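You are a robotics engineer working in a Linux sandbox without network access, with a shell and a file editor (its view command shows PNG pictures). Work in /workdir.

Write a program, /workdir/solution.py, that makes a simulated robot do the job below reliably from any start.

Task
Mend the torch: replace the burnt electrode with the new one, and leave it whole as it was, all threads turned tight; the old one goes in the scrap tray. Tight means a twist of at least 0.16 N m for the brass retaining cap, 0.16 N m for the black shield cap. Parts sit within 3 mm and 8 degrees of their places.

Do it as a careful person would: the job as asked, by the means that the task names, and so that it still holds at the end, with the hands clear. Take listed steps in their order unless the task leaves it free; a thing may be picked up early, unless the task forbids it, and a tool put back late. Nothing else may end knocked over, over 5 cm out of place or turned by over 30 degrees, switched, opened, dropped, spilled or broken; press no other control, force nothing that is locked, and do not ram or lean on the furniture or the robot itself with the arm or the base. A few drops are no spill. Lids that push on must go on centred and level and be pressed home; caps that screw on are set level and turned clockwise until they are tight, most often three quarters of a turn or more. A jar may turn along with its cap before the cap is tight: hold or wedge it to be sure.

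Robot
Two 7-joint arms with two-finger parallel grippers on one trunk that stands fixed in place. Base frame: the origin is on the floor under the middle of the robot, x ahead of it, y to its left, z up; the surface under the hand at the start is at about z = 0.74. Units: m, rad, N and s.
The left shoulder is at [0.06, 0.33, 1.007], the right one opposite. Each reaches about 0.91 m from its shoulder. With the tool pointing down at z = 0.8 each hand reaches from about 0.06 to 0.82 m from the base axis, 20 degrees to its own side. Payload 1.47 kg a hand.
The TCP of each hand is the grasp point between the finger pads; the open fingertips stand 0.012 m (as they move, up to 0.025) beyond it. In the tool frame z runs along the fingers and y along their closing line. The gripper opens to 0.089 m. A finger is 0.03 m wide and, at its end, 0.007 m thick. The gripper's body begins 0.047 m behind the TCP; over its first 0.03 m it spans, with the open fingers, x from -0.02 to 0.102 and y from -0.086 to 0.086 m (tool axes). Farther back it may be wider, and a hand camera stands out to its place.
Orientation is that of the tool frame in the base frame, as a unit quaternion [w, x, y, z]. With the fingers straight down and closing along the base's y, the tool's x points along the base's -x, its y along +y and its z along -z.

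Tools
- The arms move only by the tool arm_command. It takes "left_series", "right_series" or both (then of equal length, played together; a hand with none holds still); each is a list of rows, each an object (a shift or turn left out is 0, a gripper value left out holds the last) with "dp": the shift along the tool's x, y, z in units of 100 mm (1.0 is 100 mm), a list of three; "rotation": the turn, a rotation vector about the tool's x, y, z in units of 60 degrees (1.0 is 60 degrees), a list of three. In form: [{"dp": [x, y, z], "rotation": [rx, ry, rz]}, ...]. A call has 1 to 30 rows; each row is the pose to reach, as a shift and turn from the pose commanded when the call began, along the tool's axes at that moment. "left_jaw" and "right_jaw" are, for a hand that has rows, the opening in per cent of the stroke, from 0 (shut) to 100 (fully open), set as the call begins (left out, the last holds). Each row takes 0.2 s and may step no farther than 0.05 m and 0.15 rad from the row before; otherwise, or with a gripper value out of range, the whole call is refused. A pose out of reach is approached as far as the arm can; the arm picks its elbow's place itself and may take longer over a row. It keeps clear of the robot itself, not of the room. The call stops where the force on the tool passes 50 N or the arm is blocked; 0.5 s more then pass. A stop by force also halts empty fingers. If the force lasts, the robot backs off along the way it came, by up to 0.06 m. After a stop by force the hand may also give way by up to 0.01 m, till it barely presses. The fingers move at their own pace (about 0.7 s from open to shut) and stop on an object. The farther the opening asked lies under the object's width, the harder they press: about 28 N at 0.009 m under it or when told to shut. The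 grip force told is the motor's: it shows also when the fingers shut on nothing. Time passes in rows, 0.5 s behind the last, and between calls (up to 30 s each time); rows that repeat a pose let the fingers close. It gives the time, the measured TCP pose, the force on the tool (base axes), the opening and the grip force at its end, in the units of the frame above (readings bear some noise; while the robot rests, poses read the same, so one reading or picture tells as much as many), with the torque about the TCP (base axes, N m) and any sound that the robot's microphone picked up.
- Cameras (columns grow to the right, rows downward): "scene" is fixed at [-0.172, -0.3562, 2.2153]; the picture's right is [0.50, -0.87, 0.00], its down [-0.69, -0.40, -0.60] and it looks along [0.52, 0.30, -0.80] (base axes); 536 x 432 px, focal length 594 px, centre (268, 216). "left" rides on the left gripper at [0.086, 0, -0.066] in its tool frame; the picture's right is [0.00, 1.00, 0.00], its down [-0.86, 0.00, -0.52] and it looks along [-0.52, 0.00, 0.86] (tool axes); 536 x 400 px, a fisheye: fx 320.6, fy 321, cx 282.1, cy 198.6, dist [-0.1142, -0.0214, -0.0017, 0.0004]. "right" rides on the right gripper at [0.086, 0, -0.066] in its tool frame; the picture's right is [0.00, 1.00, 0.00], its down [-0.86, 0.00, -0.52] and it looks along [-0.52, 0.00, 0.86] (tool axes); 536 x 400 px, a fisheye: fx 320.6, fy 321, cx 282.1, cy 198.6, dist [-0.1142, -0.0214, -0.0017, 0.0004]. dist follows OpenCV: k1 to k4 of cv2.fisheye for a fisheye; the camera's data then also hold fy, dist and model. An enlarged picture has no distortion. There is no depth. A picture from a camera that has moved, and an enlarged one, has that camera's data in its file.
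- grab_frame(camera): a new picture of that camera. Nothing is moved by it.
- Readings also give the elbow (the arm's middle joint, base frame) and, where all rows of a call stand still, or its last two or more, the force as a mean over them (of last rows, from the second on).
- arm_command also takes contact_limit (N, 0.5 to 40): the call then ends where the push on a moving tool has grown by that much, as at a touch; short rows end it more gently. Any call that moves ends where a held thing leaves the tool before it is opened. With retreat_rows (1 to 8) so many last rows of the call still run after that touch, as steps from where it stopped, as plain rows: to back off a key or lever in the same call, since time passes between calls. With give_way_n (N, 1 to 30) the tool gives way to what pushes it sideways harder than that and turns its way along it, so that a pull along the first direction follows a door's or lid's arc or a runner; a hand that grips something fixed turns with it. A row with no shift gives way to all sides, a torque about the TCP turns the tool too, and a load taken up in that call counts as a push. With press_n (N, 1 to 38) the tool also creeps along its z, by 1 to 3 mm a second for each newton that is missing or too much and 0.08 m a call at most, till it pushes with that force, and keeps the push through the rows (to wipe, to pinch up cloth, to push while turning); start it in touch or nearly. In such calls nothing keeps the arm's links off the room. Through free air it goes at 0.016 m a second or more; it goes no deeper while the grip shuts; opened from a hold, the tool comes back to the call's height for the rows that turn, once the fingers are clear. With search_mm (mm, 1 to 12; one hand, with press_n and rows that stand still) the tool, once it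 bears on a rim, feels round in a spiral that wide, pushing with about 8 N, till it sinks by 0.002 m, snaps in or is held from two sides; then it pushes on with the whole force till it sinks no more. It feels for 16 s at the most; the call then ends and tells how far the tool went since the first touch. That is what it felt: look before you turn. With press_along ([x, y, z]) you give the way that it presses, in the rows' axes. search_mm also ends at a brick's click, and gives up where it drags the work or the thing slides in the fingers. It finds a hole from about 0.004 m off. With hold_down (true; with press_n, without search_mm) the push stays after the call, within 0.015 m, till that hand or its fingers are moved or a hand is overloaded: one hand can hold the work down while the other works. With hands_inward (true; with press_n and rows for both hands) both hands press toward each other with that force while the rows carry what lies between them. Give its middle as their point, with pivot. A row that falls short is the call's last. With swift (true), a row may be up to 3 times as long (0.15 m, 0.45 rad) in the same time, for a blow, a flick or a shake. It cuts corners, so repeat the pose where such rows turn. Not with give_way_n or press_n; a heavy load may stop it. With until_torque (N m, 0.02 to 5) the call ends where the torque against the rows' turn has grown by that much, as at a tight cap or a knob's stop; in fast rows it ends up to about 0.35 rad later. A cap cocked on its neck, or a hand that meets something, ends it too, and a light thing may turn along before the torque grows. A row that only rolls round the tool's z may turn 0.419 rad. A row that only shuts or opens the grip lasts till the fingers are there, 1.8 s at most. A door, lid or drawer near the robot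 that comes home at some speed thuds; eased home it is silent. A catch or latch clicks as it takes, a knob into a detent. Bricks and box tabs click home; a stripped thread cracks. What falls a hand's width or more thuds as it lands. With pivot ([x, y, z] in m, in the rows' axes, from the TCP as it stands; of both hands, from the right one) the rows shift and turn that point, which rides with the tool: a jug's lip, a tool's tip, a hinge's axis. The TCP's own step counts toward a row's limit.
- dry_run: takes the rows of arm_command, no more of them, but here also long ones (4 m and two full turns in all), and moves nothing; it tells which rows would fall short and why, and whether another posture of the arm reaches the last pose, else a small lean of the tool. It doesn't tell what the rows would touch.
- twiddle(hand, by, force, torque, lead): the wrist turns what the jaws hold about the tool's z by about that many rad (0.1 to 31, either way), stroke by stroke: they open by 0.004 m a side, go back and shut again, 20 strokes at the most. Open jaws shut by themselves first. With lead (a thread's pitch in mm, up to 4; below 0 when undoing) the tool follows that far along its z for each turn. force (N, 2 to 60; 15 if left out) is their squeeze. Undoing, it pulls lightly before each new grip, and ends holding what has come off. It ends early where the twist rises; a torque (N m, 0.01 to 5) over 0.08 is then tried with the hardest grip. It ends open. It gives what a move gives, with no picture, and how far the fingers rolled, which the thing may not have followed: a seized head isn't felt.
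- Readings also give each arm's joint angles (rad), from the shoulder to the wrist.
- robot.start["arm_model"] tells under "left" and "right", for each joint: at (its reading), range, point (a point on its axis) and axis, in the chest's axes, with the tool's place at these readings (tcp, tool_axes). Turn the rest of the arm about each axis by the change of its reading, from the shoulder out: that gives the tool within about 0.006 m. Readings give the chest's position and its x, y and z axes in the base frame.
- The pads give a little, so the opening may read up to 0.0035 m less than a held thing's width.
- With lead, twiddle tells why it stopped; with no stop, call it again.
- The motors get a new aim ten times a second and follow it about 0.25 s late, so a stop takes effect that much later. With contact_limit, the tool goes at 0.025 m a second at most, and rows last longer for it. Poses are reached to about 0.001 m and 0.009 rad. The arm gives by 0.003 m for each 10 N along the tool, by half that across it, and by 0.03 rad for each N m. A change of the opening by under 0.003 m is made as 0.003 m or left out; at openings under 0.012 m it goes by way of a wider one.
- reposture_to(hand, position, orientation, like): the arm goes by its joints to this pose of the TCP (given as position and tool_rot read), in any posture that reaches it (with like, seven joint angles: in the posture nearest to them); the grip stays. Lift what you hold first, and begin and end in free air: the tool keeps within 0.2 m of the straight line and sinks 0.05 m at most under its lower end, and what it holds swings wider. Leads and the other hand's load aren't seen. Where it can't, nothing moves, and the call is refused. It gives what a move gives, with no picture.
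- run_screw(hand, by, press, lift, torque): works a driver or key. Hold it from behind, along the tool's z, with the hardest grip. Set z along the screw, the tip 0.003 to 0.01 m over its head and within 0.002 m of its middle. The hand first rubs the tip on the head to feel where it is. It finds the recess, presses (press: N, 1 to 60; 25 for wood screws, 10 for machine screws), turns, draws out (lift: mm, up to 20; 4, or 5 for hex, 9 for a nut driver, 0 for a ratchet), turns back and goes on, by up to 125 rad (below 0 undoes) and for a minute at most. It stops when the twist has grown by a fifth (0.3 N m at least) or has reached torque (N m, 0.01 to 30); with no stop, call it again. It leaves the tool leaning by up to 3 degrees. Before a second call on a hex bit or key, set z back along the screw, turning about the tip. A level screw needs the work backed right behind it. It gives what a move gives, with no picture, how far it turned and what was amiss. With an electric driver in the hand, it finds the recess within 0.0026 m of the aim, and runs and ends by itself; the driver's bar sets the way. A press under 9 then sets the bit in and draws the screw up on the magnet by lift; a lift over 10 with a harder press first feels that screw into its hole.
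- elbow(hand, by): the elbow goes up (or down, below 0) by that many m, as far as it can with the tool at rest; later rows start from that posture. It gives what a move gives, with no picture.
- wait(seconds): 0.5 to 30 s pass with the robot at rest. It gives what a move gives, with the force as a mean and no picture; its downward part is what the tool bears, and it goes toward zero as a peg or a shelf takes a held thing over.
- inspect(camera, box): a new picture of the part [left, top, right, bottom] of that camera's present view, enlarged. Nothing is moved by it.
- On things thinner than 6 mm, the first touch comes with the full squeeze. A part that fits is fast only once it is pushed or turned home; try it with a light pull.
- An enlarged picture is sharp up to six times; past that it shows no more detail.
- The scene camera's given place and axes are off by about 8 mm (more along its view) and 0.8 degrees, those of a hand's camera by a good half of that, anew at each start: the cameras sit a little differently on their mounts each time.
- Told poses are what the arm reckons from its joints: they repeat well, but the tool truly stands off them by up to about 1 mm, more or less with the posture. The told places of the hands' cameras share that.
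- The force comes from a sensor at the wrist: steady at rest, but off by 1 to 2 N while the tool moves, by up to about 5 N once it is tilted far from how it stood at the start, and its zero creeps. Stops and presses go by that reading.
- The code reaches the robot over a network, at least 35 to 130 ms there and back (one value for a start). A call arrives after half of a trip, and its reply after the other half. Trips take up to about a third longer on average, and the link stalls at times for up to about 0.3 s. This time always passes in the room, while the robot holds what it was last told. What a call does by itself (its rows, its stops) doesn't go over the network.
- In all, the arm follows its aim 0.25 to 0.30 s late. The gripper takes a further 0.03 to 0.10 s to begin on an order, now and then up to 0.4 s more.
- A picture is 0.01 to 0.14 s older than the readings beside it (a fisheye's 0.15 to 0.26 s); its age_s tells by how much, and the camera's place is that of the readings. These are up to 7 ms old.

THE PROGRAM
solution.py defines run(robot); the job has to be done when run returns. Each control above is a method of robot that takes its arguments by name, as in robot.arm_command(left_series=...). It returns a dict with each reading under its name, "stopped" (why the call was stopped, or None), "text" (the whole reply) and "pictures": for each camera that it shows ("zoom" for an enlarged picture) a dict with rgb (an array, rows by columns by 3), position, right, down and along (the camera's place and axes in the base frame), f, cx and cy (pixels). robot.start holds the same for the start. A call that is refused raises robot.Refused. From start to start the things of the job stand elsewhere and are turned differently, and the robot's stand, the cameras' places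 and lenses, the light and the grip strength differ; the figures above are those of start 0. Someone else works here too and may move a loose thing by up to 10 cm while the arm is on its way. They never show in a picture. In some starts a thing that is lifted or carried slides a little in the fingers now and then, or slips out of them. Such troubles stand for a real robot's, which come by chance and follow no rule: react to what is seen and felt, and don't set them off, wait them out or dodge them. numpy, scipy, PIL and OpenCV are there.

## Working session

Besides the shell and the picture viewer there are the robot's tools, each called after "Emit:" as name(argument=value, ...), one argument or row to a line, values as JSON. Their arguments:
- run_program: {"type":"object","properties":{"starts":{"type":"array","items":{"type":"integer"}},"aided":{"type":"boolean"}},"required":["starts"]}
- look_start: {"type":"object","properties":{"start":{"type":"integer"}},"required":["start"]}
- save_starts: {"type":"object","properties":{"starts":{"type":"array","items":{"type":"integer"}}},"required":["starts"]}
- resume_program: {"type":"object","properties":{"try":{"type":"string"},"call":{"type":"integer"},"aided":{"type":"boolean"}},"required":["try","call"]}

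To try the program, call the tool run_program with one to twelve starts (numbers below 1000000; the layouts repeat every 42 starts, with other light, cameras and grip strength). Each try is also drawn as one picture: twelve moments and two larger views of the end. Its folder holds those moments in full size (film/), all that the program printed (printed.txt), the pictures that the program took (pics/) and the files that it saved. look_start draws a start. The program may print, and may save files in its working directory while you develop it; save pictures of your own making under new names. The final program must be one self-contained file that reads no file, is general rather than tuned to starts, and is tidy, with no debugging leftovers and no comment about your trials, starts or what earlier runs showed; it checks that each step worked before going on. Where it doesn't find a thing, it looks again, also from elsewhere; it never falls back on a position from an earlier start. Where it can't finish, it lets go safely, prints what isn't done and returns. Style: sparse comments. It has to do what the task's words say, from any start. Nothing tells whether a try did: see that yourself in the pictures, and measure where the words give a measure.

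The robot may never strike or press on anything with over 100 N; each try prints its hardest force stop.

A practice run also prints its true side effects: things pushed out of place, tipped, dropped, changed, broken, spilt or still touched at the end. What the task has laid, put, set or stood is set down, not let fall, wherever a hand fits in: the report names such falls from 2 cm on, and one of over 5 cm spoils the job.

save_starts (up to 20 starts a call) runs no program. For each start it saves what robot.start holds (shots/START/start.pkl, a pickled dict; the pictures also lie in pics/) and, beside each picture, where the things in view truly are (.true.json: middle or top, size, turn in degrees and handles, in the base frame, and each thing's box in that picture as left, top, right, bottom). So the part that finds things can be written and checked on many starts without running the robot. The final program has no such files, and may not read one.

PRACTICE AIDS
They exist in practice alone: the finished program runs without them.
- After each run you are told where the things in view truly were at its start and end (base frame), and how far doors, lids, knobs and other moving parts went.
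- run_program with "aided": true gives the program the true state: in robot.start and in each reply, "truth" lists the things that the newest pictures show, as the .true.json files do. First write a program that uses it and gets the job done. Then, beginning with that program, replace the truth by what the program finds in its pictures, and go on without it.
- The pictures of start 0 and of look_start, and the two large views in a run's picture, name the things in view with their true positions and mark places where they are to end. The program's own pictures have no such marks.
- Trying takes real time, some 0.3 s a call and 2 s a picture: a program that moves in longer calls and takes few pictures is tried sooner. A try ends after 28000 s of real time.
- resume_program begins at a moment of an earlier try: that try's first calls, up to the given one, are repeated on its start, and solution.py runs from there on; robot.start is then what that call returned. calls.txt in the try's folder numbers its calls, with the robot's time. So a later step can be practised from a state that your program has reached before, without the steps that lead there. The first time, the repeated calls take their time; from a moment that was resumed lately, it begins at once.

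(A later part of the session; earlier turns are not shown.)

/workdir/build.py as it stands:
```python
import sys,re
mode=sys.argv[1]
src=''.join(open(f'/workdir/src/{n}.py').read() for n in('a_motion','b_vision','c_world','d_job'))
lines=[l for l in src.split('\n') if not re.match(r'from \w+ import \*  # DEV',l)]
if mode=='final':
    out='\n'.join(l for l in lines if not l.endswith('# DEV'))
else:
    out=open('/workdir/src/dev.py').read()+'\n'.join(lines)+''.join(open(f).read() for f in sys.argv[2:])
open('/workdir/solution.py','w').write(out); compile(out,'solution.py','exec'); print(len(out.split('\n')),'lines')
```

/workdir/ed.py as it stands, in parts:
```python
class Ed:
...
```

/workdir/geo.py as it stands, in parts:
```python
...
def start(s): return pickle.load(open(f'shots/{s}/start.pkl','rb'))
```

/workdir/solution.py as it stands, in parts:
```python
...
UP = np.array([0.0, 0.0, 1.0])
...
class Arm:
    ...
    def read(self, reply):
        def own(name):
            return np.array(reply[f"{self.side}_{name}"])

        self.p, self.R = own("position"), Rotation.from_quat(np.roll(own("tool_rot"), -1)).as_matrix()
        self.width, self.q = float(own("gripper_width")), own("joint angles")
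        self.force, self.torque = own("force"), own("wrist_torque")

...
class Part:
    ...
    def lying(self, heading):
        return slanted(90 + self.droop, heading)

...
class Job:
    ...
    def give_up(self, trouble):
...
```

```bash
cd /workdir; cat src/d_job.py
```

```text
from c_world import *  # DEV

TIGHT = 0.26
LEAN_LIMITS = -28, 58
ALOFT = TABLE + 0.06


class Eyes:
    """Keeps track of the torch, the tray and the parts."""

    def __init__(self, robot, arm):
        self.robot, self.arm = robot, arm
        self.mount, self.wide, self.table = np.zeros(6), None, None
        electrode = [(0, 0), (6, 0), (6, 31.8), (4.2, 36), (1.1, 36)]
        self.body = Part("torch", [(33, 8), (33, 28), (24, 28), (24, 52), (20, 52), (20, 61), (19, 62.3), (12.8, 62.3),
                                   (12.8, 73), (12, 74), (9.55, 74), (9.55, 81.2), (6.4, 81.2)])
        self.old = Part("burnt electrode", electrode, 74, 39, BURNT)
        self.new = Part("new electrode", electrode, 74, 39, COPPER)
        self.nozzle = Part("nozzle", [(10, 0), (12.5, 0), (12.5, 16), (9.8, 16), (9.8, 37), (4, 46), (0.7, 46)],
                           74, 44, COPPER, droop=7)
        self.brass = Part("brass retaining cap", [(13.9, 0), (16.85, 0), (16.85, 31), (10.2, 31)],
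                          63, 31, BRASS, threaded=True)
        self.shield = Part("shield", [(10.3, 0), (16.5, 0), (16.5, 9), (13.2, 9), (13.2, 19), (6.5, 31), (2.4, 31)],
                           94, 27, STEEL, droop=18)
        self.cap = Part("black shield cap", [(20, 0), (24, 0), (24, 34), (22.2, 47), (19, 54), (13.6, 54)],
                        53, 33, BLACK, threaded=True)
        self.built_in = [self.body, self.old, self.nozzle, self.brass, self.shield, self.cap]

    def seat(self, part):
        return self.table.torch + UP * part.seat

    def others(self, part):
        return [other for other in self.built_in + [self.new] if other is not part and other.foot is not None]

    def look(self):
        reply = self.robot.grab_frame(camera="left")
        self.wide = View(reply["pictures"]["left"], self.arm, self.mount)
        PIC(self.arm, self.wide, reply)  # DEV
        return self.wide

    def zoom(self, point, radius):
        lens = self.wide
        point = lens.tcp + lens.tool @ self.arm.R.T @ (point - self.arm.p)
        half = np.clip(radius * lens.picture["f"] / np.linalg.norm(point - lens.eye), 45, 110)
        pixel = np.clip(lens.project(point), 0, lens.size - 1)
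        corners = np.clip([pixel - half, pixel + half], 0, lens.size - 1).astype(int).ravel().tolist()
        reply = self.robot.inspect(camera="left", box=corners)
        view = View(reply["pictures"]["zoom"], self.arm, self.mount)
        PIC(self.arm, view, reply)  # DEV
        return view

    def lookouts(self, *points):
        """Slanting pictures of the points, each from the first side that the arm reaches."""
        for point, yaws in points:
            poses = [(at_height(point - back * attitude(yaw)[:, 0], TABLE + 0.24), yaw, lean)
                     for back, lean in ((0.15, 30), (0.27, 45)) for yaw in yaws]
            rooms = self.table.rooms(poses, [0] * len(poses), []) if self.table else [AMPLE] * len(poses)
            if self.arm.set_out([[pose] for pose, room in zip(poses, rooms) if room == AMPLE], jaw=0) is not None:
                yield self.look()

    def both_sides(self, point):
        return self.lookouts((point, (180, 150, 210, 120, 60)), (point, (270, 240, 90, 300, 220, 140)))

    def sweep(self, near):
        """Pictures round a place, and then of all the work area."""
        yield from self.both_sides(near)
        for x, y, yaws in ((-0.1, 0.17, (270, 225)), (-0.22, -0.05, (90, 270)), (-0.1, -0.18, (90, 135)),
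                           (0.12, -0.18, (170, 135)), (0.12, 0.12, (180, 225))):
            yield from self.lookouts((self.table.torch + [x, y, 0], yaws))

    def survey(self):
        arm, views, votes = self.arm, [], 0
        stack = [part.profile + [0, part.seat] for part in (self.body, self.shield, self.cap)]
        ahead = at_height(arm.shoulder + [0.6, -0.15, 0], TABLE)
        feet = grid(ahead, 0.27, 0.005)
        views.append(self.look())
        for view in self.lookouts(*[(ahead + [x, y, 0], (180, 90)) for x, y in ((0, 0), (0.05, -0.15), (-0.15, -0.1))]):
            views.append(view)
            votes = sum(cv2.dilate(rank(view, stack, feet.reshape(-1, 3), UP, 1.5, 0.006).reshape(feet.shape[:2]), disc(1))
                        for view in views)
            torch = feet.reshape(-1, 3)[votes.argmax()]
            SAY("torch", torch, votes.max(), votes[apart(feet, torch) > 0.04].max())  # DEV
            if votes.max() > 1.4 * votes[apart(feet, torch) > 0.04].max():
                break
        else:
            raise Trouble("the torch was not found")
        arm.wall = Table(torch, views).wall
        views += self.lookouts((torch + [0.17, 0.03, 0], (180, 200)), (torch + [0.17, -0.2, 0], (170, 150)),
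                               (torch + [-0.08, -0.2, 0], (90, 135)))
        torch = self.calibrate(torch, stack, views)
        for view in views:
            view.remount(self.mount)
        self.table = Table(torch, views)
        for part in self.built_in:
            part.foot, part.in_torch = self.seat(part), True
        if not any(map(self.table.see_tray, views)):
            self.find_tray(torch)
        self.find(self.new, self.guesses(self.new, views, [UP]) or [torch + [0.1, 0, 0]])
        self.table.blocked &= apart(self.table.cells, self.new.middle()) > 0.022

    def calibrate(self, torch, stack, views):
        """Looking at the torch from all round tells both its axis and how the camera sits on the hand."""
        ways = freedom(np.eye(3)[:2] * 0.005, mount=np.diag([0.003, 0.003, 0.003, 0.004, 0.004, 0.0015]))
        for yaws in ((45, 135, 225, 315), (290, 210, 130, 50), (70, 150, 230, 310)):
            zooms = []
            for far, yaw in zip((0, 1, 0, 1), yaws):
                self.arm.travel((torch + UP * (0.165 + 0.03 * far) + attitude(yaw)[:, 1] * 0.02 * far, yaw, 0), jaw=0.04)
                views.append(self.look())
                zooms.append(self.zoom(torch + UP * 0.07, 0.06))
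            start = torch
            torch, _, found = fit(zooms, stack, torch, UP, ways, 40)
            SAY("calibrated", torch, found, zooms[0].mount)  # DEV
            if found.min() > 0.5:
                self.mount = zooms[0].mount
                return torch
            torch = start
        raise Trouble("the torch could not be measured")

    def match(self, views, part, foot, axis, ways, widest):
        """Fit the part to the pictures. Returns how sure the fit is, its foot and its axis."""
        foot, axis, found = fit(views, [part.profile], foot, axis, ways, widest)
        colour = np.mean([part.coloured(view, self.table.wood, foot, axis) for view in views])
        SAY("  match", part.name, foot, axis, found, colour)  # DEV
        seat = self.seat(part)
        possible = foot[2] > seat[2] - 0.004 or apart(foot + axis * part.height / 2, seat) > 0.026 + part.radius
        return possible * found[0] * min(1, 0.5 + 1.25 * colour), foot, axis

    def match_height(self, part, foot, axis, heights):
        view = self.zoom(foot + axis * part.height / 2 + UP * np.mean(heights) / 2, part.height / 2 + 0.016)
        feet = foot + np.arange(*heights, 0.0005)[:, None] * UP
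        foot = feet[rank(view, [part.profile], feet, axis, 3, 0.002).argmax()]
        return self.match([view], part, foot, axis, freedom(np.diag([0.0004, 0.0004, 0.002])), 5)

    def match_loose(self, view, part, foot, axis):
        feet = grid(foot, 0.007, 0.0007).reshape(-1, 3)
        foot = feet[rank(view, [part.profile], feet, axis, 3, 0.002).argmax()]
        return self.match([view], part, foot, axis, resting_freedom(axis), 5 if abs(axis[2]) > 0.9 else 20)

    def sight(self, part, both_ways=True):
        """Measure a loose part at its known place, also end for end. Returns whether it is still there."""
        view = self.zoom(part.middle(), part.height / 2 + 0.016)
        sure, foot, axis = self.match_loose(view, part, part.foot, part.axis)
        if sure < 0.35:
            return False
        part.foot, part.axis = foot, axis
        if both_ways and part is not self.old and (part.threaded or axis[2] < 0.9):
            flipped, foot, axis = self.match_loose(view, part, foot + axis * part.height, -axis)
            if flipped > sure + 0.05:
                part.foot, part.axis = foot, axis
        return True

    def on_torch(self, part):
        """Whether the part stands on the torch; its foot is then measured."""
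        sure, foot, _ = self.match_height(part, self.seat(part), UP, (-0.002, 0.03))
        if sure > 0.33:
            part.foot, part.axis, part.in_torch = at_height(self.table.torch, foot[2]), UP, True
        return sure > 0.33

    def over_torch(self, part, yaw):
        self.arm.travel((at_height(self.table.torch, TRAVEL), yaw, 0), jaw=part.opening)
        return self.on_torch(part)

    def guesses(self, part, views, axes):
        """The places at which the wide pictures look most like the part, also close to other things."""
        table, shown, best = self.table, 0, 0
        floors = table.floors(table.cells)
        for view in views:
            like = view.shows(table.wood + part.tone[0], part.tone[1]) * table.not_wood(view)
            shown += cv2.dilate(sample(like, view.project(floors + UP * part.radius)), disc(2)) > 0.5
        floors = floors[(cv2.erode(table.heights(self.others(part)), disc(4)) < 0.01) & (shown > 1) & table.bench]
        floors = np.vstack([floors, floors + [CELL / 2, CELL / 2, 0]])
        for axis in axes:
            feet = part.footing(floors, axis)
            scores = [rank(view, [part.profile], feet, axis, 1.2, 0.003) * part.coloured(view, table.wood, feet, axis)
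                      for view in views]
            best = np.maximum(best, np.sort(scores, 0)[-2:].mean(0))
        return peaks(best, floors, 0.08)

    def postures(self, part, place):
        """How the part may hang on the torch, or rest or lean near the place: feet, their axis and their freedom."""
        if place[2] > ALOFT:
            feet = grid(self.seat(part), 0.008, 0.002).reshape(-1, 1, 3) + np.arange(0, 0.03, 0.002)[:, None] * UP
            ways = freedom(np.eye(3) * 0.002, np.eye(3)[:2] * 0.1)
            return [(feet.reshape(-1, 3), axis, ways) for axis in [UP] + slants(10, 20, 32, 45, 60)]
        floors = self.table.floors(grid(place, 0.024, 0.002).reshape(-1, 3))
        return [(part.footing(floors, axis), axis, resting_freedom(axis)) for axis in part.rests() + slants(42, 58, 74)]

    def examine(self, part, place):
        """The best fit of the part near the place, from two enlarged pictures."""
        views, fits = [self.zoom(place, part.height / 2 + 0.03) for _ in self.both_sides(place)], []
        for feet, axis, ways in self.postures(part, place) if views else ():
            foot = feet[sum(rank(view, [part.profile], feet, axis, 5, 0.0025) for view in views).argmax()]
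            fits.append(self.match(views, part, foot, axis, ways, 20))
        # Two pictures may disagree by a millimetre, so each judges the best fits alone.
        play = freedom(np.eye(3)[:2] * 0.001)
        fits = [(np.mean([self.match([view], part, foot, axis, play, 8)[0] for view in views]), foot, axis)
                for _, foot, axis in sorted(fits, key=lambda found: -found[0])[:4]]
        return max(fits, key=lambda found: found[0], default=(0, None, None))

    def suspects(self, part, likely):
        """Places to examine. A likely one may come up again, as the part may still have been rolling."""
        views, seen, top = [], [self.table.torch], self.seat(part) + UP * part.height / 2
        for place in likely:
            if apart(place, top) < 0.04:
                yield top
            elif place[2] < ALOFT:
                yield at_height(place, TABLE + part.radius)
        for view in self.sweep(likely[0]):
            views.append(view)
            places = self.table.novelties(view, part, self.others(part))
            for place in places + (self.guesses(part, views[-3:], part.rests())[:2] if len(views) > 1 else []):
                if (apart(np.array(seen), place) < 0.02).sum() < 1 + len(views) // 5:
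                    seen.append(place)
                    yield at_height(place, TABLE + part.radius)
        yield top

    def find(self, part, likely):
        """Look for a part, first at or round the likely places."""
        SAY("find", part.name, likely)  # DEV
        part.foot, part.in_torch = None, False
        if apart(likely[0], self.table.torch) < 0.04 and self.over_torch(part, 90):
            return
        best = 0, None, None
        seen = []  # DEV
        for place in self.suspects(part, likely):
            best = max(best, self.examine(part, place), key=lambda found: found[0])
            seen.append(place); SAY("examined", place, best)  # DEV
            if best[0] > 0.5:
                break
        if best[0] < 0.44:
            raise Trouble(f"the {part.name} was not found")
        _, part.foot, part.axis = best
        part.in_torch = part.middle()[2] > ALOFT
        SAY("found", part.name, part.middle(), part.axis, best[0], len(seen))  # DEV

    def find_tray(self, near):
        if not any(map(self.table.see_tray, self.sweep(near))):
            raise Trouble("the scrap tray was not found")


class Job:
    def __init__(self, robot):
        self.robot, self.arm = robot, Arm(robot, "left")
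        self.eyes = eyes = Eyes(robot, self.arm)
        self.held_foot, self.held_axis, self.opening, self.origin = None, None, 0.03, None
        self.tried, self.waiting = [], []
        outer = [eyes.cap, eyes.shield, eyes.brass, eyes.nozzle]
        self.steps = ([("take off", part, self.park) for part in outer] + [("scrap", eyes.old, self.scrap)]
                      + [("fit", part, self.fit_on) for part in [eyes.new] + outer[::-1]])

    def mend(self):
        Arm(self.robot, "right").swing_to(-35)
        self.arm.home()
        self.arm.jaw(0)
        self.eyes.survey()
        while self.steps:
            self.handle(*self.steps[0][1:])
            del self.steps[0]
        self.arm.rise()
        self.arm.home()

    def handle(self, part, deliver):
        """Get hold of the part and deliver it, anew after each mishap."""
        for _ in range(14):
            try:
                SAY("HANDLE", part.name, deliver.__name__, part.in_torch)  # DEV
                if (self.take(part) if part.in_torch else self.pick(part)) and deliver(part):
                    return
            except Dropped as mishap:
                print(f"Looking for it again: {mishap}.")
                self.robot.wait(seconds=2)
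                self.eyes.find(part, [self.arm.p])
        raise Trouble(f"the {part.name} could not be put in its place")

    def approach(self, poses, rooms, jaw=None):
        """Go over the first of the poses in reach, with as much room as there is. Returns its index, or None."""
        order = np.argsort(-rooms, kind="stable")[:np.count_nonzero(rooms)]
        routes = [[(at_height(poses[i][0], TRAVEL), *poses[i][1:]), poses[i]] for i in order]
< truncated lines 279-298 >
...np.radians(lean)))
        if axis[2] > 0.9:
            return foot + UP * (max(part.grip, lowest) + lift), yaw, lean
        side = attitude(yaw)[:, 0]
        if lean == LEAN_LIMITS[0]:
            # To be stood up by leaning over, the part has to reach beyond the fingers.
            tcp = foot + side * (0.028 - part.extent(axis, -side))
        else:
            tcp = foot + axis * part.height / 2 + side * (shift * part.height - 0.01 * np.sin(np.radians(lean)))
        return at_height(tcp, foot[2] - part.extent(axis, -UP) + lowest + lift), yaw, lean

    def close_on(self, part):
        """Shut the fingers on the part. Returns whether they hold it."""
        arm, endwise = self.arm, abs(part.axis @ self.arm.R[:, 1]) > 0.7
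        arm.jaw(0)
        if part.axis[2] > 0.9:
            widths = [part.width_above(arm.p[2] - part.foot[2] - depth) for depth in (0.022, 0.026)]
        else:
            widths = [part.height] if endwise else [1.7 * part.radius, 2 * part.radius]
        if not min(widths) - 0.005 < arm.width < max(widths) + 0.004:
            SAY("bad width", arm.width)  # DEV
            arm.jaw(self.opening)
            return False
        # The pads centre the part and square it to themselves.
        self.held_axis = unit(arm.R.T @ part.axis * ([0, 1, 0] if endwise else [1, 0, 1]))
        self.held_foot = arm.R.T @ (part.middle() - arm.p) * [1, 0, 1] - self.held_axis * part.height / 2
        arm.load, part.in_torch, self.tried, self.origin = part, False, [], arm.aim()
        return True

    def ways_to_pick(self, part):
        """Stances for a loose part, first those from which it can be stood up, and the opening for each."""
        if part.axis[2] > 0.9:
            return [((yaw, lean, 0, lift), part.opening) for yaw, lean in self.stances(part.foot)
                    for lift in ((0,) if lean else (0, 0.006, 0.011))]
        if part.axis[2] < -0.9:
            return [((yaw, lean or LEAN_LIMITS[0], 0, 0), part.opening) for yaw, lean in self.stances(part.foot)]
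        ways = [] if part is self.eyes.old else [((0, LEAN_LIMITS[0], 0, 0), part.opening)]
        leans, lifts = (0, 25, -25, 45), (0, 0.008) if part.radius > 0.012 else (0,)
        across = [(lean, shift) for shift in (0, 0.3, -0.3) for lean in leans] + [(0, 0.55), (0, -0.55)]
        endwise = [(lean, 0) for lean in leans] + [(0, 0.3), (0, -0.3)]
        for yaws, holds, opening in (((0, 180), across, part.opening), ((0, 180), across, part.opening - 0.008),
                                     ((90, 270), endwise, part.height + 0.012), ((20, 160, 200, 340), across, part.opening)):
            ways += [((yaw, *hold, lift), opening) for lift in lifts for hold in holds for yaw in yaws]
        return ways

    def pick(self, part):
        """Pick up a loose part, looking at it again at each stage of the way down."""
        arm, eyes, upright = self.arm, self.eyes, part.axis[2] > 0.9
        stances, openings = zip(*sorted(self.ways_to_pick(part), key=lambda way: self.tried.count(way[0])))
        poses = [self.grasp(part, part.foot, part.axis, *stance) for stance in stances]
        rooms = eyes.table.rooms(poses, openings, eyes.others(part))
        enough = [AMPLE if upright and not lean and not lift else 3 for _, lean, _, lift in stances]
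        best = self.approach(poses, np.minimum(rooms, enough), part.opening)
        if best is None:
            self.make_room(part)
            return False
        stance, self.opening, planned = stances[best], openings[best], part.axis
        self.tried.append(stance)

        def aim():
            return self.grasp(part, part.foot, part.axis, *stance)[:2]

        if eyes.sight(part) and part.axis @ planned > 0:
            arm.go(at_height(aim()[0], part.foot[2] + part.extent(part.axis, UP) + 0.042), aim()[1], jaw=self.opening)
            if eyes.sight(part) and part.axis @ planned > 0:
                tcp, yaw = aim()
                arm.go(at_height(tcp, arm.aim_p[2]), yaw)
                if not arm.touch(tcp, 6) and not arm.go(tcp):
                    eyes.sight(part, both_ways=False)
                    arm.go(aim()[0])
                    if self.close_on(part):
                        return True
        if part.axis @ planned > 0:
            eyes.find(part, [part.middle()])
        return False

    def make_room(self, part):
        """Move the nearest loose part out of the way."""
        near = [other for other in self.eyes.others(part) if apart(other.middle(), part.middle()) < 0.1
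                and not other.in_torch and other is not self.eyes.old and other not in self.waiting]
        if not near:
            raise Trouble(f"the hand cannot get at the {part.name}")
        self.waiting.append(part)
        self.handle(min(near, key=lambda other: apart(other.middle(), part.middle())), self.park)
        self.waiting.pop()

    def take(self, part):
        """Take the uppermost part off the torch. If it sits askew, shutting along its slant squares it."""
        arm, eyes, seat = self.arm, self.eyes, self.eyes.seat(part)
        askew = apart(part.middle(), seat) > 0.0003 or part.axis[2] < 0.999
        yaw = 20 + (bearing(part.axis) + 70) % 180 if askew else 20 if part.threaded else 90
        self.opening = part.opening + 0.025 * askew
        self.hover((seat + UP * part.grip, yaw, 0), self.opening)
        if askew or eyes.on_torch(part):
            height = seat[2] if part.foot[2] < seat[2] + 0.002 else part.foot[2]
            part.foot, part.axis, tcp = at_height(part.foot, height), UP, at_height(seat, height + part.grip)
            if not arm.touch(tcp, 6) and not arm.go(tcp) and self.close_on(part):
                if part.threaded:
                    self.unscrew(part, tcp)
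                return True
        eyes.find(part, [eyes.table.torch])
        return False

    def unscrew(self, part, tcp):
        arm, rise = self.arm, 0.00125
        for _ in range(10):
            if not arm.touch(tcp + UP * 0.005, 5):
                return
            arm.go(tcp)
            arm.roll(320 - arm.aim()[1], rise)
            tcp = tcp + UP * rise
            arm.let_go(part.opening)
            arm.roll(-300)
            arm.go(tcp, 20, 0)
            arm.jaw(0)
            arm.load = part
        arm.let_go(part.opening)
        raise Trouble(f"the {part.name} does not come off")

    def foot_now(self):
        return self.arm.p + self.arm.R @ self.held_foot

    def reached(self, part, foot, slack):
        """Whether the held part is down at foot. If it seems not, it may have slid in the fingers."""
        arm = self.arm
        if self.foot_now()[2] > foot[2] + slack:
            sure, seen, _ = self.eyes.match_height(part, self.foot_now(), arm.R @ self.held_axis, (-0.02, 0.003))
            if sure > 0.25:
                self.held_foot = arm.R.T @ (at_height(self.foot_now(), seen[2]) - arm.p)
        SAY("gap", part.name, self.foot_now()[2] - foot[2], arm.force)  # DEV
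        return self.foot_now()[2] < foot[2] + slack

    def lower(self, part, foot, slack):
        """Let the held part down until it bears. Returns whether it got to foot."""
        tcp = foot - self.arm.aim_R @ self.held_foot
        return any(self.arm.touch(tcp - UP * 0.015, limit) and self.reached(part, foot, slack) for limit in (4, 7))

    def resting(self, part, floor, yaw, lean):
        """The hand's pose that rests the held part's middle over a point of the floor."""
        R = attitude(yaw, lean)
        return part.footing(floor, R @ self.held_axis) - R @ self.held_foot, yaw, lean

    def set_down(self, part, floor):
        """Set the held part down on the point that the hand stands over, and see how it came to rest."""
        arm, axis = self.arm, self.arm.aim_R @ self.held_axis
        foot = part.footing(floor, axis)
        arm.go(foot - arm.aim_R @ self.held_foot + UP * 0.03)
        if not self.lower(part, foot, 0.006):
            return False
        part.axis = part.settle(axis)[0]
        part.foot = part.footing(floor, part.axis)
        arm.let_go(self.opening)
        arm.go(at_height(arm.aim_p, floor[2] + part.height + 0.045), step=0.03)
        if not self.eyes.sight(part):
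            self.eyes.find(part, [floor])
        return True

    def clear_spots(self, part):
        eyes, table = self.eyes, self.eyes.table
        space = cv2.distanceTransform(np.uint8(table.heights(eyes.others(part)) == 0), cv2.DIST_L2, 5) * CELL
        good = ((space > part.radius + 0.035) & (table.cells[..., 1] < self.arm.wall - 0.2)
                & (np.abs(apart(table.cells, self.arm.shoulder) - 0.52) < 0.16))
        for other in self.waiting + [eyes.new] * (part is not eyes.new and not eyes.new.in_torch):
            good &= apart(table.cells, other.middle()) > 0.1
        spots = table.cells[::4, ::4][good[::4, ::4]]
        return spots[np.argsort(apart(spots, table.torch + [-0.11, 0.02, 0]))[:200]]

    def park(self, part):
        """Put the held part on a clear spot: upright if the hand can lean that far, else on its side."""
        eyes, table = self.eyes, self.eyes.table

        def awkwardness(lean):
            axis, tipping = part.settle(attitude(0, lean) @ self.held_axis)
            return axis[2] < 0.9, tipping + 0.01 * abs(lean)

        lean = min(range(LEAN_LIMITS[0], LEAN_LIMITS[1] + 1), key=awkwardness)
        on_side = awkwardness(lean)[0]
        for _ in range(4):
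            spots, others = self.clear_spots(part), eyes.others(part)
            if lean == 0 and not on_side:
                ways = [(spot, yaw) for yaw in (90, 180, 270) for spot in spots[:70]]
            else:
                ways = [(spot, yaw) for spot in spots for yaw in (180, 210, 150, 240, 120, 270, 90)]
            poses = [self.resting(part, spot, yaw, lean) for spot, yaw in ways]
            rooms = table.rooms(poses, [self.opening] * len(ways), others)
            if on_side:
                rooms = np.minimum(rooms, self.rooms_to_raise(part, ways, lean))
            best = self.approach(poses, rooms)
            if best is None:
                break
            spot = ways[best][0]
            if (lean > 15 or table.bare(eyes.look(), spot, part.radius + 0.012)) and self.set_down(part, spot):
                return True
            table.blocked |= apart(table.cells, spot) < 0.02
        raise Trouble(f"no clear spot was found for the {part.name}")

    def rooms_to_raise(self, part, ways, lean):
        """For each way of laying the held part down, the room for the grasp that then stands it up."""
        axes = [part.settle(attitude(yaw, lean) @ self.held_axis)[0] for _, yaw in ways]
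        poses = [self.grasp(part, part.footing(spot, axis), axis, 0, LEAN_LIMITS[0]) for (spot, _), axis in zip(ways, axes)]
        handy = [55 < yaw < 215 and 0.4 < apart(tcp + 0.13 * attitude(yaw)[:, 0], self.arm.shoulder) < 0.66
                 for tcp, yaw, _ in poses]
        return np.where(handy, self.eyes.table.rooms(poses, [part.opening] * len(ways), self.eyes.others(part)), 0)

    def scrap(self, part):
        eyes, table = self.eyes, self.eyes.table
        for _ in range(6):
            tray = table.tray
            poses = [self.resting(part, tray + UP * TRAY_FLOOR, *stance) for stance in self.stances(tray)]
            best = self.approach(poses, table.rooms(poses, [self.opening] * len(poses), eyes.others(part)))
            if best is None:
                break
            if not table.see_tray(eyes.look()):
                eyes.find_tray(tray)
                self.hover(poses[best])
            if apart(table.tray, tray) < 0.011 and self.set_down(part, tray + UP * TRAY_FLOOR):
                self.arm.rise()
                if not table.see_tray(eyes.look()):
                    eyes.find_tray(tray)
                SAY("tray", table.tray, part.foot)  # DEV
                return apart(part.middle(), table.tray) < 0.035
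        raise Trouble("the scrap tray could not be reached")

    def fit_on(self, part):
        arm, eyes = self.arm, self.eyes
        seat, slack = eyes.seat(part), 0.011 if part.threaded else 0.003
        if self.held_axis[2] < -0.999:
            self.hover((seat - attitude(90) @ self.held_foot, 90, 0))
            if self.lower(part, seat, slack) or self.feel_in(part, seat, slack):
                part.foot, part.axis, part.in_torch = at_height(seat, self.foot_now()[2]), UP, True
                arm.let_go(part.opening)
                return (not part.threaded or self.screw(part)) and self.seated(part)
        self.park(part)
        return False

    def feel_in(self, part, seat, slack):
        self.arm.send([(np.zeros(3), np.zeros(3))] * 2, press_n=8, search_mm=5)
        return self.reached(part, seat, slack)

    def seated(self, part):
        """Look from above whether the part is home in the torch."""
        eyes = self.eyes
        return any(eyes.over_torch(part, yaw) and part.foot[2] < eyes.seat(part)[2] + 0.002 for yaw in (90, 180))

    def screw(self, part):
        """Run the cap down its thread and, once it is seen to be home, tighten it."""
        arm, seat = self.arm, self.eyes.seat(part)
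        tcp = part.foot + UP * part.grip
        for _ in range(9):
            arm.roll(320 - arm.aim()[1])
            arm.go(tcp, 320, 0)
            arm.jaw(0)
            stop = arm.roll(-300, step=15, press_n=4, until_torque=0.12)
            arm.jaw(part.opening)
            tcp = at_height(seat, max(arm.p[2], seat[2] + part.grip))
            if stop:
                break
        arm.roll(150 - arm.aim()[1])
        arm.go(seat + UP * part.grip, 150, 0)
        if not self.eyes.on_torch(part) or part.foot[2] > seat[2] + 0.002:
            return False
        idle = arm.torque[2]
        arm.jaw(0)
        for _ in range(40):
            arm.roll(-2)
            if arm.torque[2] - idle > TIGHT:
                break
        twist = arm.torque[2] - idle
        arm.jaw(part.opening)
        print(f"The {part.name} is turned to {twist:.2f} N m.")
        return twist > TIGHT

    def give_up(self, trouble):
        print(f"Stopped: {trouble}. Not done: {', '.join(f'{verb} the {part.name}' for verb, part, _ in self.steps)}.")
        arm = self.arm
        for way_out in (lambda: arm.load and self.park(arm.load), lambda: arm.load and self.hover(self.origin),
                        lambda: arm.load and arm.touch(at_height(arm.aim_p, TABLE), 4),
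                        lambda: arm.let_go(self.opening), arm.rise):
            try:
                way_out()
            except (Trouble, self.robot.Refused) as error:
                print(f"While letting go: {error}.")


def run(robot):
    job = Job(robot)
    WATCH(job)  # DEV
    try:
        job.mend()
        print("The torch is mended.")
    except (Trouble, robot.Refused) as trouble:
        job.give_up(trouble)
    except Exception:  # DEV
        import traceback; traceback.print_exc(file=sys.stdout)  # DEV
    SAVE()  # DEV
```

```bash
cd /workdir; sed -n 274,302p src/d_job.py; cat src/dev.py; cat ed.py; python -c "import pyflakes; print(pyflakes.__version__)"; python -c "import pylint"; python --version
```

```text
    def approach(self, poses, rooms, jaw=None):
        """Go over the first of the poses in reach, with as much room as there is. Returns its index, or None."""
        order = np.argsort(-rooms, kind="stable")[:np.count_nonzero(rooms)]
        routes = [[(at_height(poses[i][0], TRAVEL), *poses[i][1:]), poses[i]] for i in order]
        taken = self.arm.set_out(routes, jaw)
        SAY("choose", taken, len(order), taken is not None and (poses[order[taken]], rooms[order[taken]]))  # DEV
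        return None if taken is None else order[taken]

    def hover(self, pose, jaw=None):
        self.arm.travel((at_height(pose[0], TRAVEL), *pose[1:]), pose, jaw=jaw)

    def stances(self, point):
        """Yaws and leans for a place, the handiest first. Leaning reaches farther, or nearer."""
        outward = 180 + round(bearing(point - self.arm.shoulder), -1)
        return ([(yaw, 0) for yaw in sorted(range(30, 331, 15), key=lambda yaw: abs(yaw - 90))]
                + [(outward + side, lean) for sides in ((0, -20, 20, -40, 40), (60, -60, 80, -80))
                   for lean in (20, 30, 40, 50, 56, -25) for side in sides])

    @staticmethod
    def grasp(part, foot, axis, yaw, lean, shift=0, lift=0):
        """The hand's pose for a loose part. For a lying one, yaw counts from its top end."""
        if abs(axis[2]) < 0.9:
            yaw = (yaw + 180 + bearing(axis)) % 360
        lowest = 0.0015 + 0.025 * np.cos(np.radians(lean)) + 0.015 * abs(np.sin(np.radians(lean)))
        if axis[2] > 0.9:
            return foot + UP * (max(part.grip, lowest) + lift), yaw, lean
        side = attitude(yaw)[:, 0]
        if lean == LEAN_LIMITS[0]:
import pickle,sys
import numpy as np
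np.set_printoptions(precision=4, suppress=True, linewidth=200)
REC=dict(log=[],pics=[],say=[])
def LOG(s,r,kw):
    text=[l for l in r['text'].split('\n') if not l.startswith(('left','right','chest','t:','stopped'))]
    REC['log'].append(dict(t=r['t'],p=s.p,R=s.R,w=s.width,F=s.force,T=s.torque,stop=r['stopped'],held=s.load and s.load.name,q=s.q,elbow=r[s.side+'_elbow'],aim=s.aim_p,kw=kw,text=text))
    x=[t for t in text if 'heard' in t or 'leant' in t]
    if x: SAY('SOUND',x,s.p)
def PIC(arm,view,r):
    REC['pics'].append(dict(truth={x['name']:x for x in r.get('truth',[])},pic=view.picture,p=arm.p,R=arm.R,w=arm.width,mount=view.mount,n=len(REC['log'])))
def SAY(*a):
    line='[c%d p%d] '%(len(REC['log']),len(REC['pics'])-1)+' '.join('%.4g'%x if isinstance(x,float) else str(x) for x in a)
    REC['say'].append(line)
    if a[0]=='bad width' or 'leant' in line: print(line)
def WATCH(job): REC['job']=job
def SAVE():
    job=REC.pop('job'); t=job.eyes.table
    if t is not None: REC['table']=dict(t.__dict__)
    pickle.dump(REC,open('data.pkl','wb')); open('say.txt','w').write('\n'.join(REC['say'])+'\n')
    print('t',REC['log'][-1]['t'],'calls',len(REC['log']),'pics',len(REC['pics']),'reposes',sum('like' in l['kw'] for l in REC['log']))
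class Ed:
    def __init__(s,n): s.f=f'/workdir/src/{n}.py'; s.s=open(s.f).read()
    def __call__(s,a,b):
        assert s.s.count(a)==1,(s.s.count(a),a); s.s=s.s.replace(a,b); open(s.f,'w').write(s.s)
Python 3.13.15Traceback (most recent call last):
  File "<string>", line 1, in <module>
    import pyflakes; print(pyflakes.__version__)
    ^^^^^^^^^^^^^^^
ModuleNotFoundError: No module named 'pyflakes'
Traceback (most recent call last):
  File "<string>", line 1, in <module>
    import pylint
ModuleNotFoundError: No module named 'pylint'
```

```bash
cd /workdir; cp -r src src_v3; python - <<'E'
from ed import Ed
d=Ed('d_job')
d('''    except (Trouble, robot.Refused) as trouble:
        job.give_up(trouble)
    except Exception:  # DEV
        import traceback; traceback.print_exc(file=sys.stdout)  # DEV
''','''    except Exception as trouble:
        import traceback; traceback.print_exc(file=sys.stdout)  # DEV
        job.give_up(trouble)
''')
d('''            except (Trouble, self.robot.Refused) as error:''','''            except Exception as error:''')
c=Ed('c_world')
c('''        return [UP] + [-UP] * self.threaded + [self.lying(heading) for heading in range(0, 360, 15)]''',
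'''        """Axes with which it may rest on the table. Only the two caps can stand on either end."""
        return ([UP, -UP] if self.threaded else [UP]) + [self.lying(heading) for heading in range(0, 360, 15)]''')
E
python build.py final; grep -n "DEV\|SAY\|LOG\|PIC\|WATCH\|SAVE\|open(" solution.py; python - <<'E'
import ast,re,collections
s=open('/workdir/solution.py').read(); t=ast.parse(s)
names=collections.Counter(re.findall(r'[A-Za-z_]\w*',s))
for n in ast.walk(t):
    if isinstance(n,(ast.FunctionDef,ast.ClassDef)) and names[n.name]<2: print('unused def',n.name)
    if isinstance(n,ast.Attribute) and isinstance(n.ctx,ast.Store):
        if not any(isinstance(m,ast.Attribute) and isinstance(m.ctx,ast.Load) and m.attr==n.attr for m in ast.walk(t)): print('unused attr',n.attr)
for f in ast.walk(t):
    if isinstance(f,ast.FunctionDef):
        st={n.id for n in ast.walk(f) if isinstance(n,ast.Name) and isinstance(n.ctx,ast.Store)}|{a.arg for a in f.args.args}
        ld={n.id for n in ast.walk(f) if isinstance(n,ast.Name) and isinstance(n.ctx,ast.Load)}
        if st-ld-{'_','self'}: print(f.name,st-ld)
for n in t.body:
    if isinstance(n,ast.Assign):
        for x in n.targets:
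            if names[x.id]<2: print('unused const',x.id)
print(max(map(len,s.split('\n'))), [i for i,l in enumerate(s.split('\n')) if len(l)>125])
print([m.start() for m in re.finditer(r'\n\n\n\n',s)])
E
grep -n -B3 -A2 "^def box\|^# Tones against\|^TIGHT" solution.py; tail -22 solution.py
```

```text
1209 lines
unused attr force
125 []
[]
255-        self.send([(self.R.T @ (spin(turn) @ offset - offset), self.R.T @ turn) for turn in turns])
256-
257-
258:def box(x, y, z, step=0.006):
259-    sides = [np.linspace(low, high, int((high - low) / step) + 2) for low, high in (x, y, z)]
260-    points = np.stack(np.meshgrid(*sides), -1).reshape(-1, 3)
--
439-        amount = amount + np.linalg.solve(stiffness, pull)
440-    return at, along, found / np.maximum(total, 20)
441-
442:# Tones against the table's wood, and their spread.
443-WOOD = (-0.005, -0.01, -0.2), (0.055, 0.12, 0.7)
444-COPPER = (0.42, -0.45, -0.6), (0.2, 0.3, 0.9)
--
634-            self.blocked &= self.outside(self.tray, self.tray_axes, TRAY) > 0.014
635-        return best[0] > 0.45
636-
637:TIGHT = 0.26
638-LEAN_LIMITS = -28, 58
639-ALOFT = TABLE + 0.06
        print(f"The {part.name} is turned to {twist:.2f} N m.")
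        return twist > TIGHT

    def give_up(self, trouble):
        print(f"Stopped: {trouble}. Not done: {', '.join(f'{verb} the {part.name}' for verb, part, _ in self.steps)}.")
        arm = self.arm
        for way_out in (lambda: arm.load and self.park(arm.load), lambda: arm.load and self.hover(self.origin),
                        lambda: arm.load and arm.touch(at_height(arm.aim_p, TABLE), 4),
                        lambda: arm.let_go(self.opening), arm.rise):
            try:
                way_out()
            except Exception as error:
                print(f"While letting go: {error}.")


def run(robot):
    job = Job(robot)
    try:
        job.mend()
        print("The torch is mended.")
    except Exception as trouble:
        job.give_up(trouble)
```

```bash
cd /workdir; python - <<'E'
from ed import Ed
a=Ed('a_motion')
a('''        self.width, self.q = float(own("gripper_width")), own("joint angles")
        self.force, self.torque = own("force"), own("wrist_torque")
''','''        self.width, self.q, self.torque = float(own("gripper_width")), own("joint angles"), own("wrist_torque")
        self.force = own("force")  # DEV
''')
Ed('c_world')('from b_vision import *  # DEV\n\n','from b_vision import *  # DEV\n\n\n')
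Ed('d_job')('from c_world import *  # DEV\n\n','from c_world import *  # DEV\n\n\n')
E
python build.py final; grep -n -B3 -A1 "^# Tones against\|^TIGHT" solution.py; grep -n "#" solution.py; cp solution.py final_v1.py
```

```text
1210 lines
439-    return at, along, found / np.maximum(total, 20)
440-
441-
442:# Tones against the table's wood, and their spread.
443-WOOD = (-0.005, -0.01, -0.2), (0.055, 0.12, 0.7)
--
635-        return best[0] > 0.45
636-
637-
638:TIGHT = 0.26
639-LEAN_LIMITS = -28, 58
174:        # Rows count from the commanded pose, which isn't told: keep an estimate of it.
294:        # Tones are red against green, blue against green, and green, on a log scale.
297:        # Edges are kept as the cosine and sine of twice their direction, and their power.
442:# Tones against the table's wood, and their spread.
451:# Half lengths and height, and the height of the tray's floor.
557:        # Small things are taken to be low, large ones to rise like the leaning cards.
824:        # Two pictures may disagree by a millimetre, so each judges the best fits alone.
927:            # To be stood up by leaning over, the part has to reach beyond the fingers.
944:        # The pads centre the part and square it to themselves.
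```

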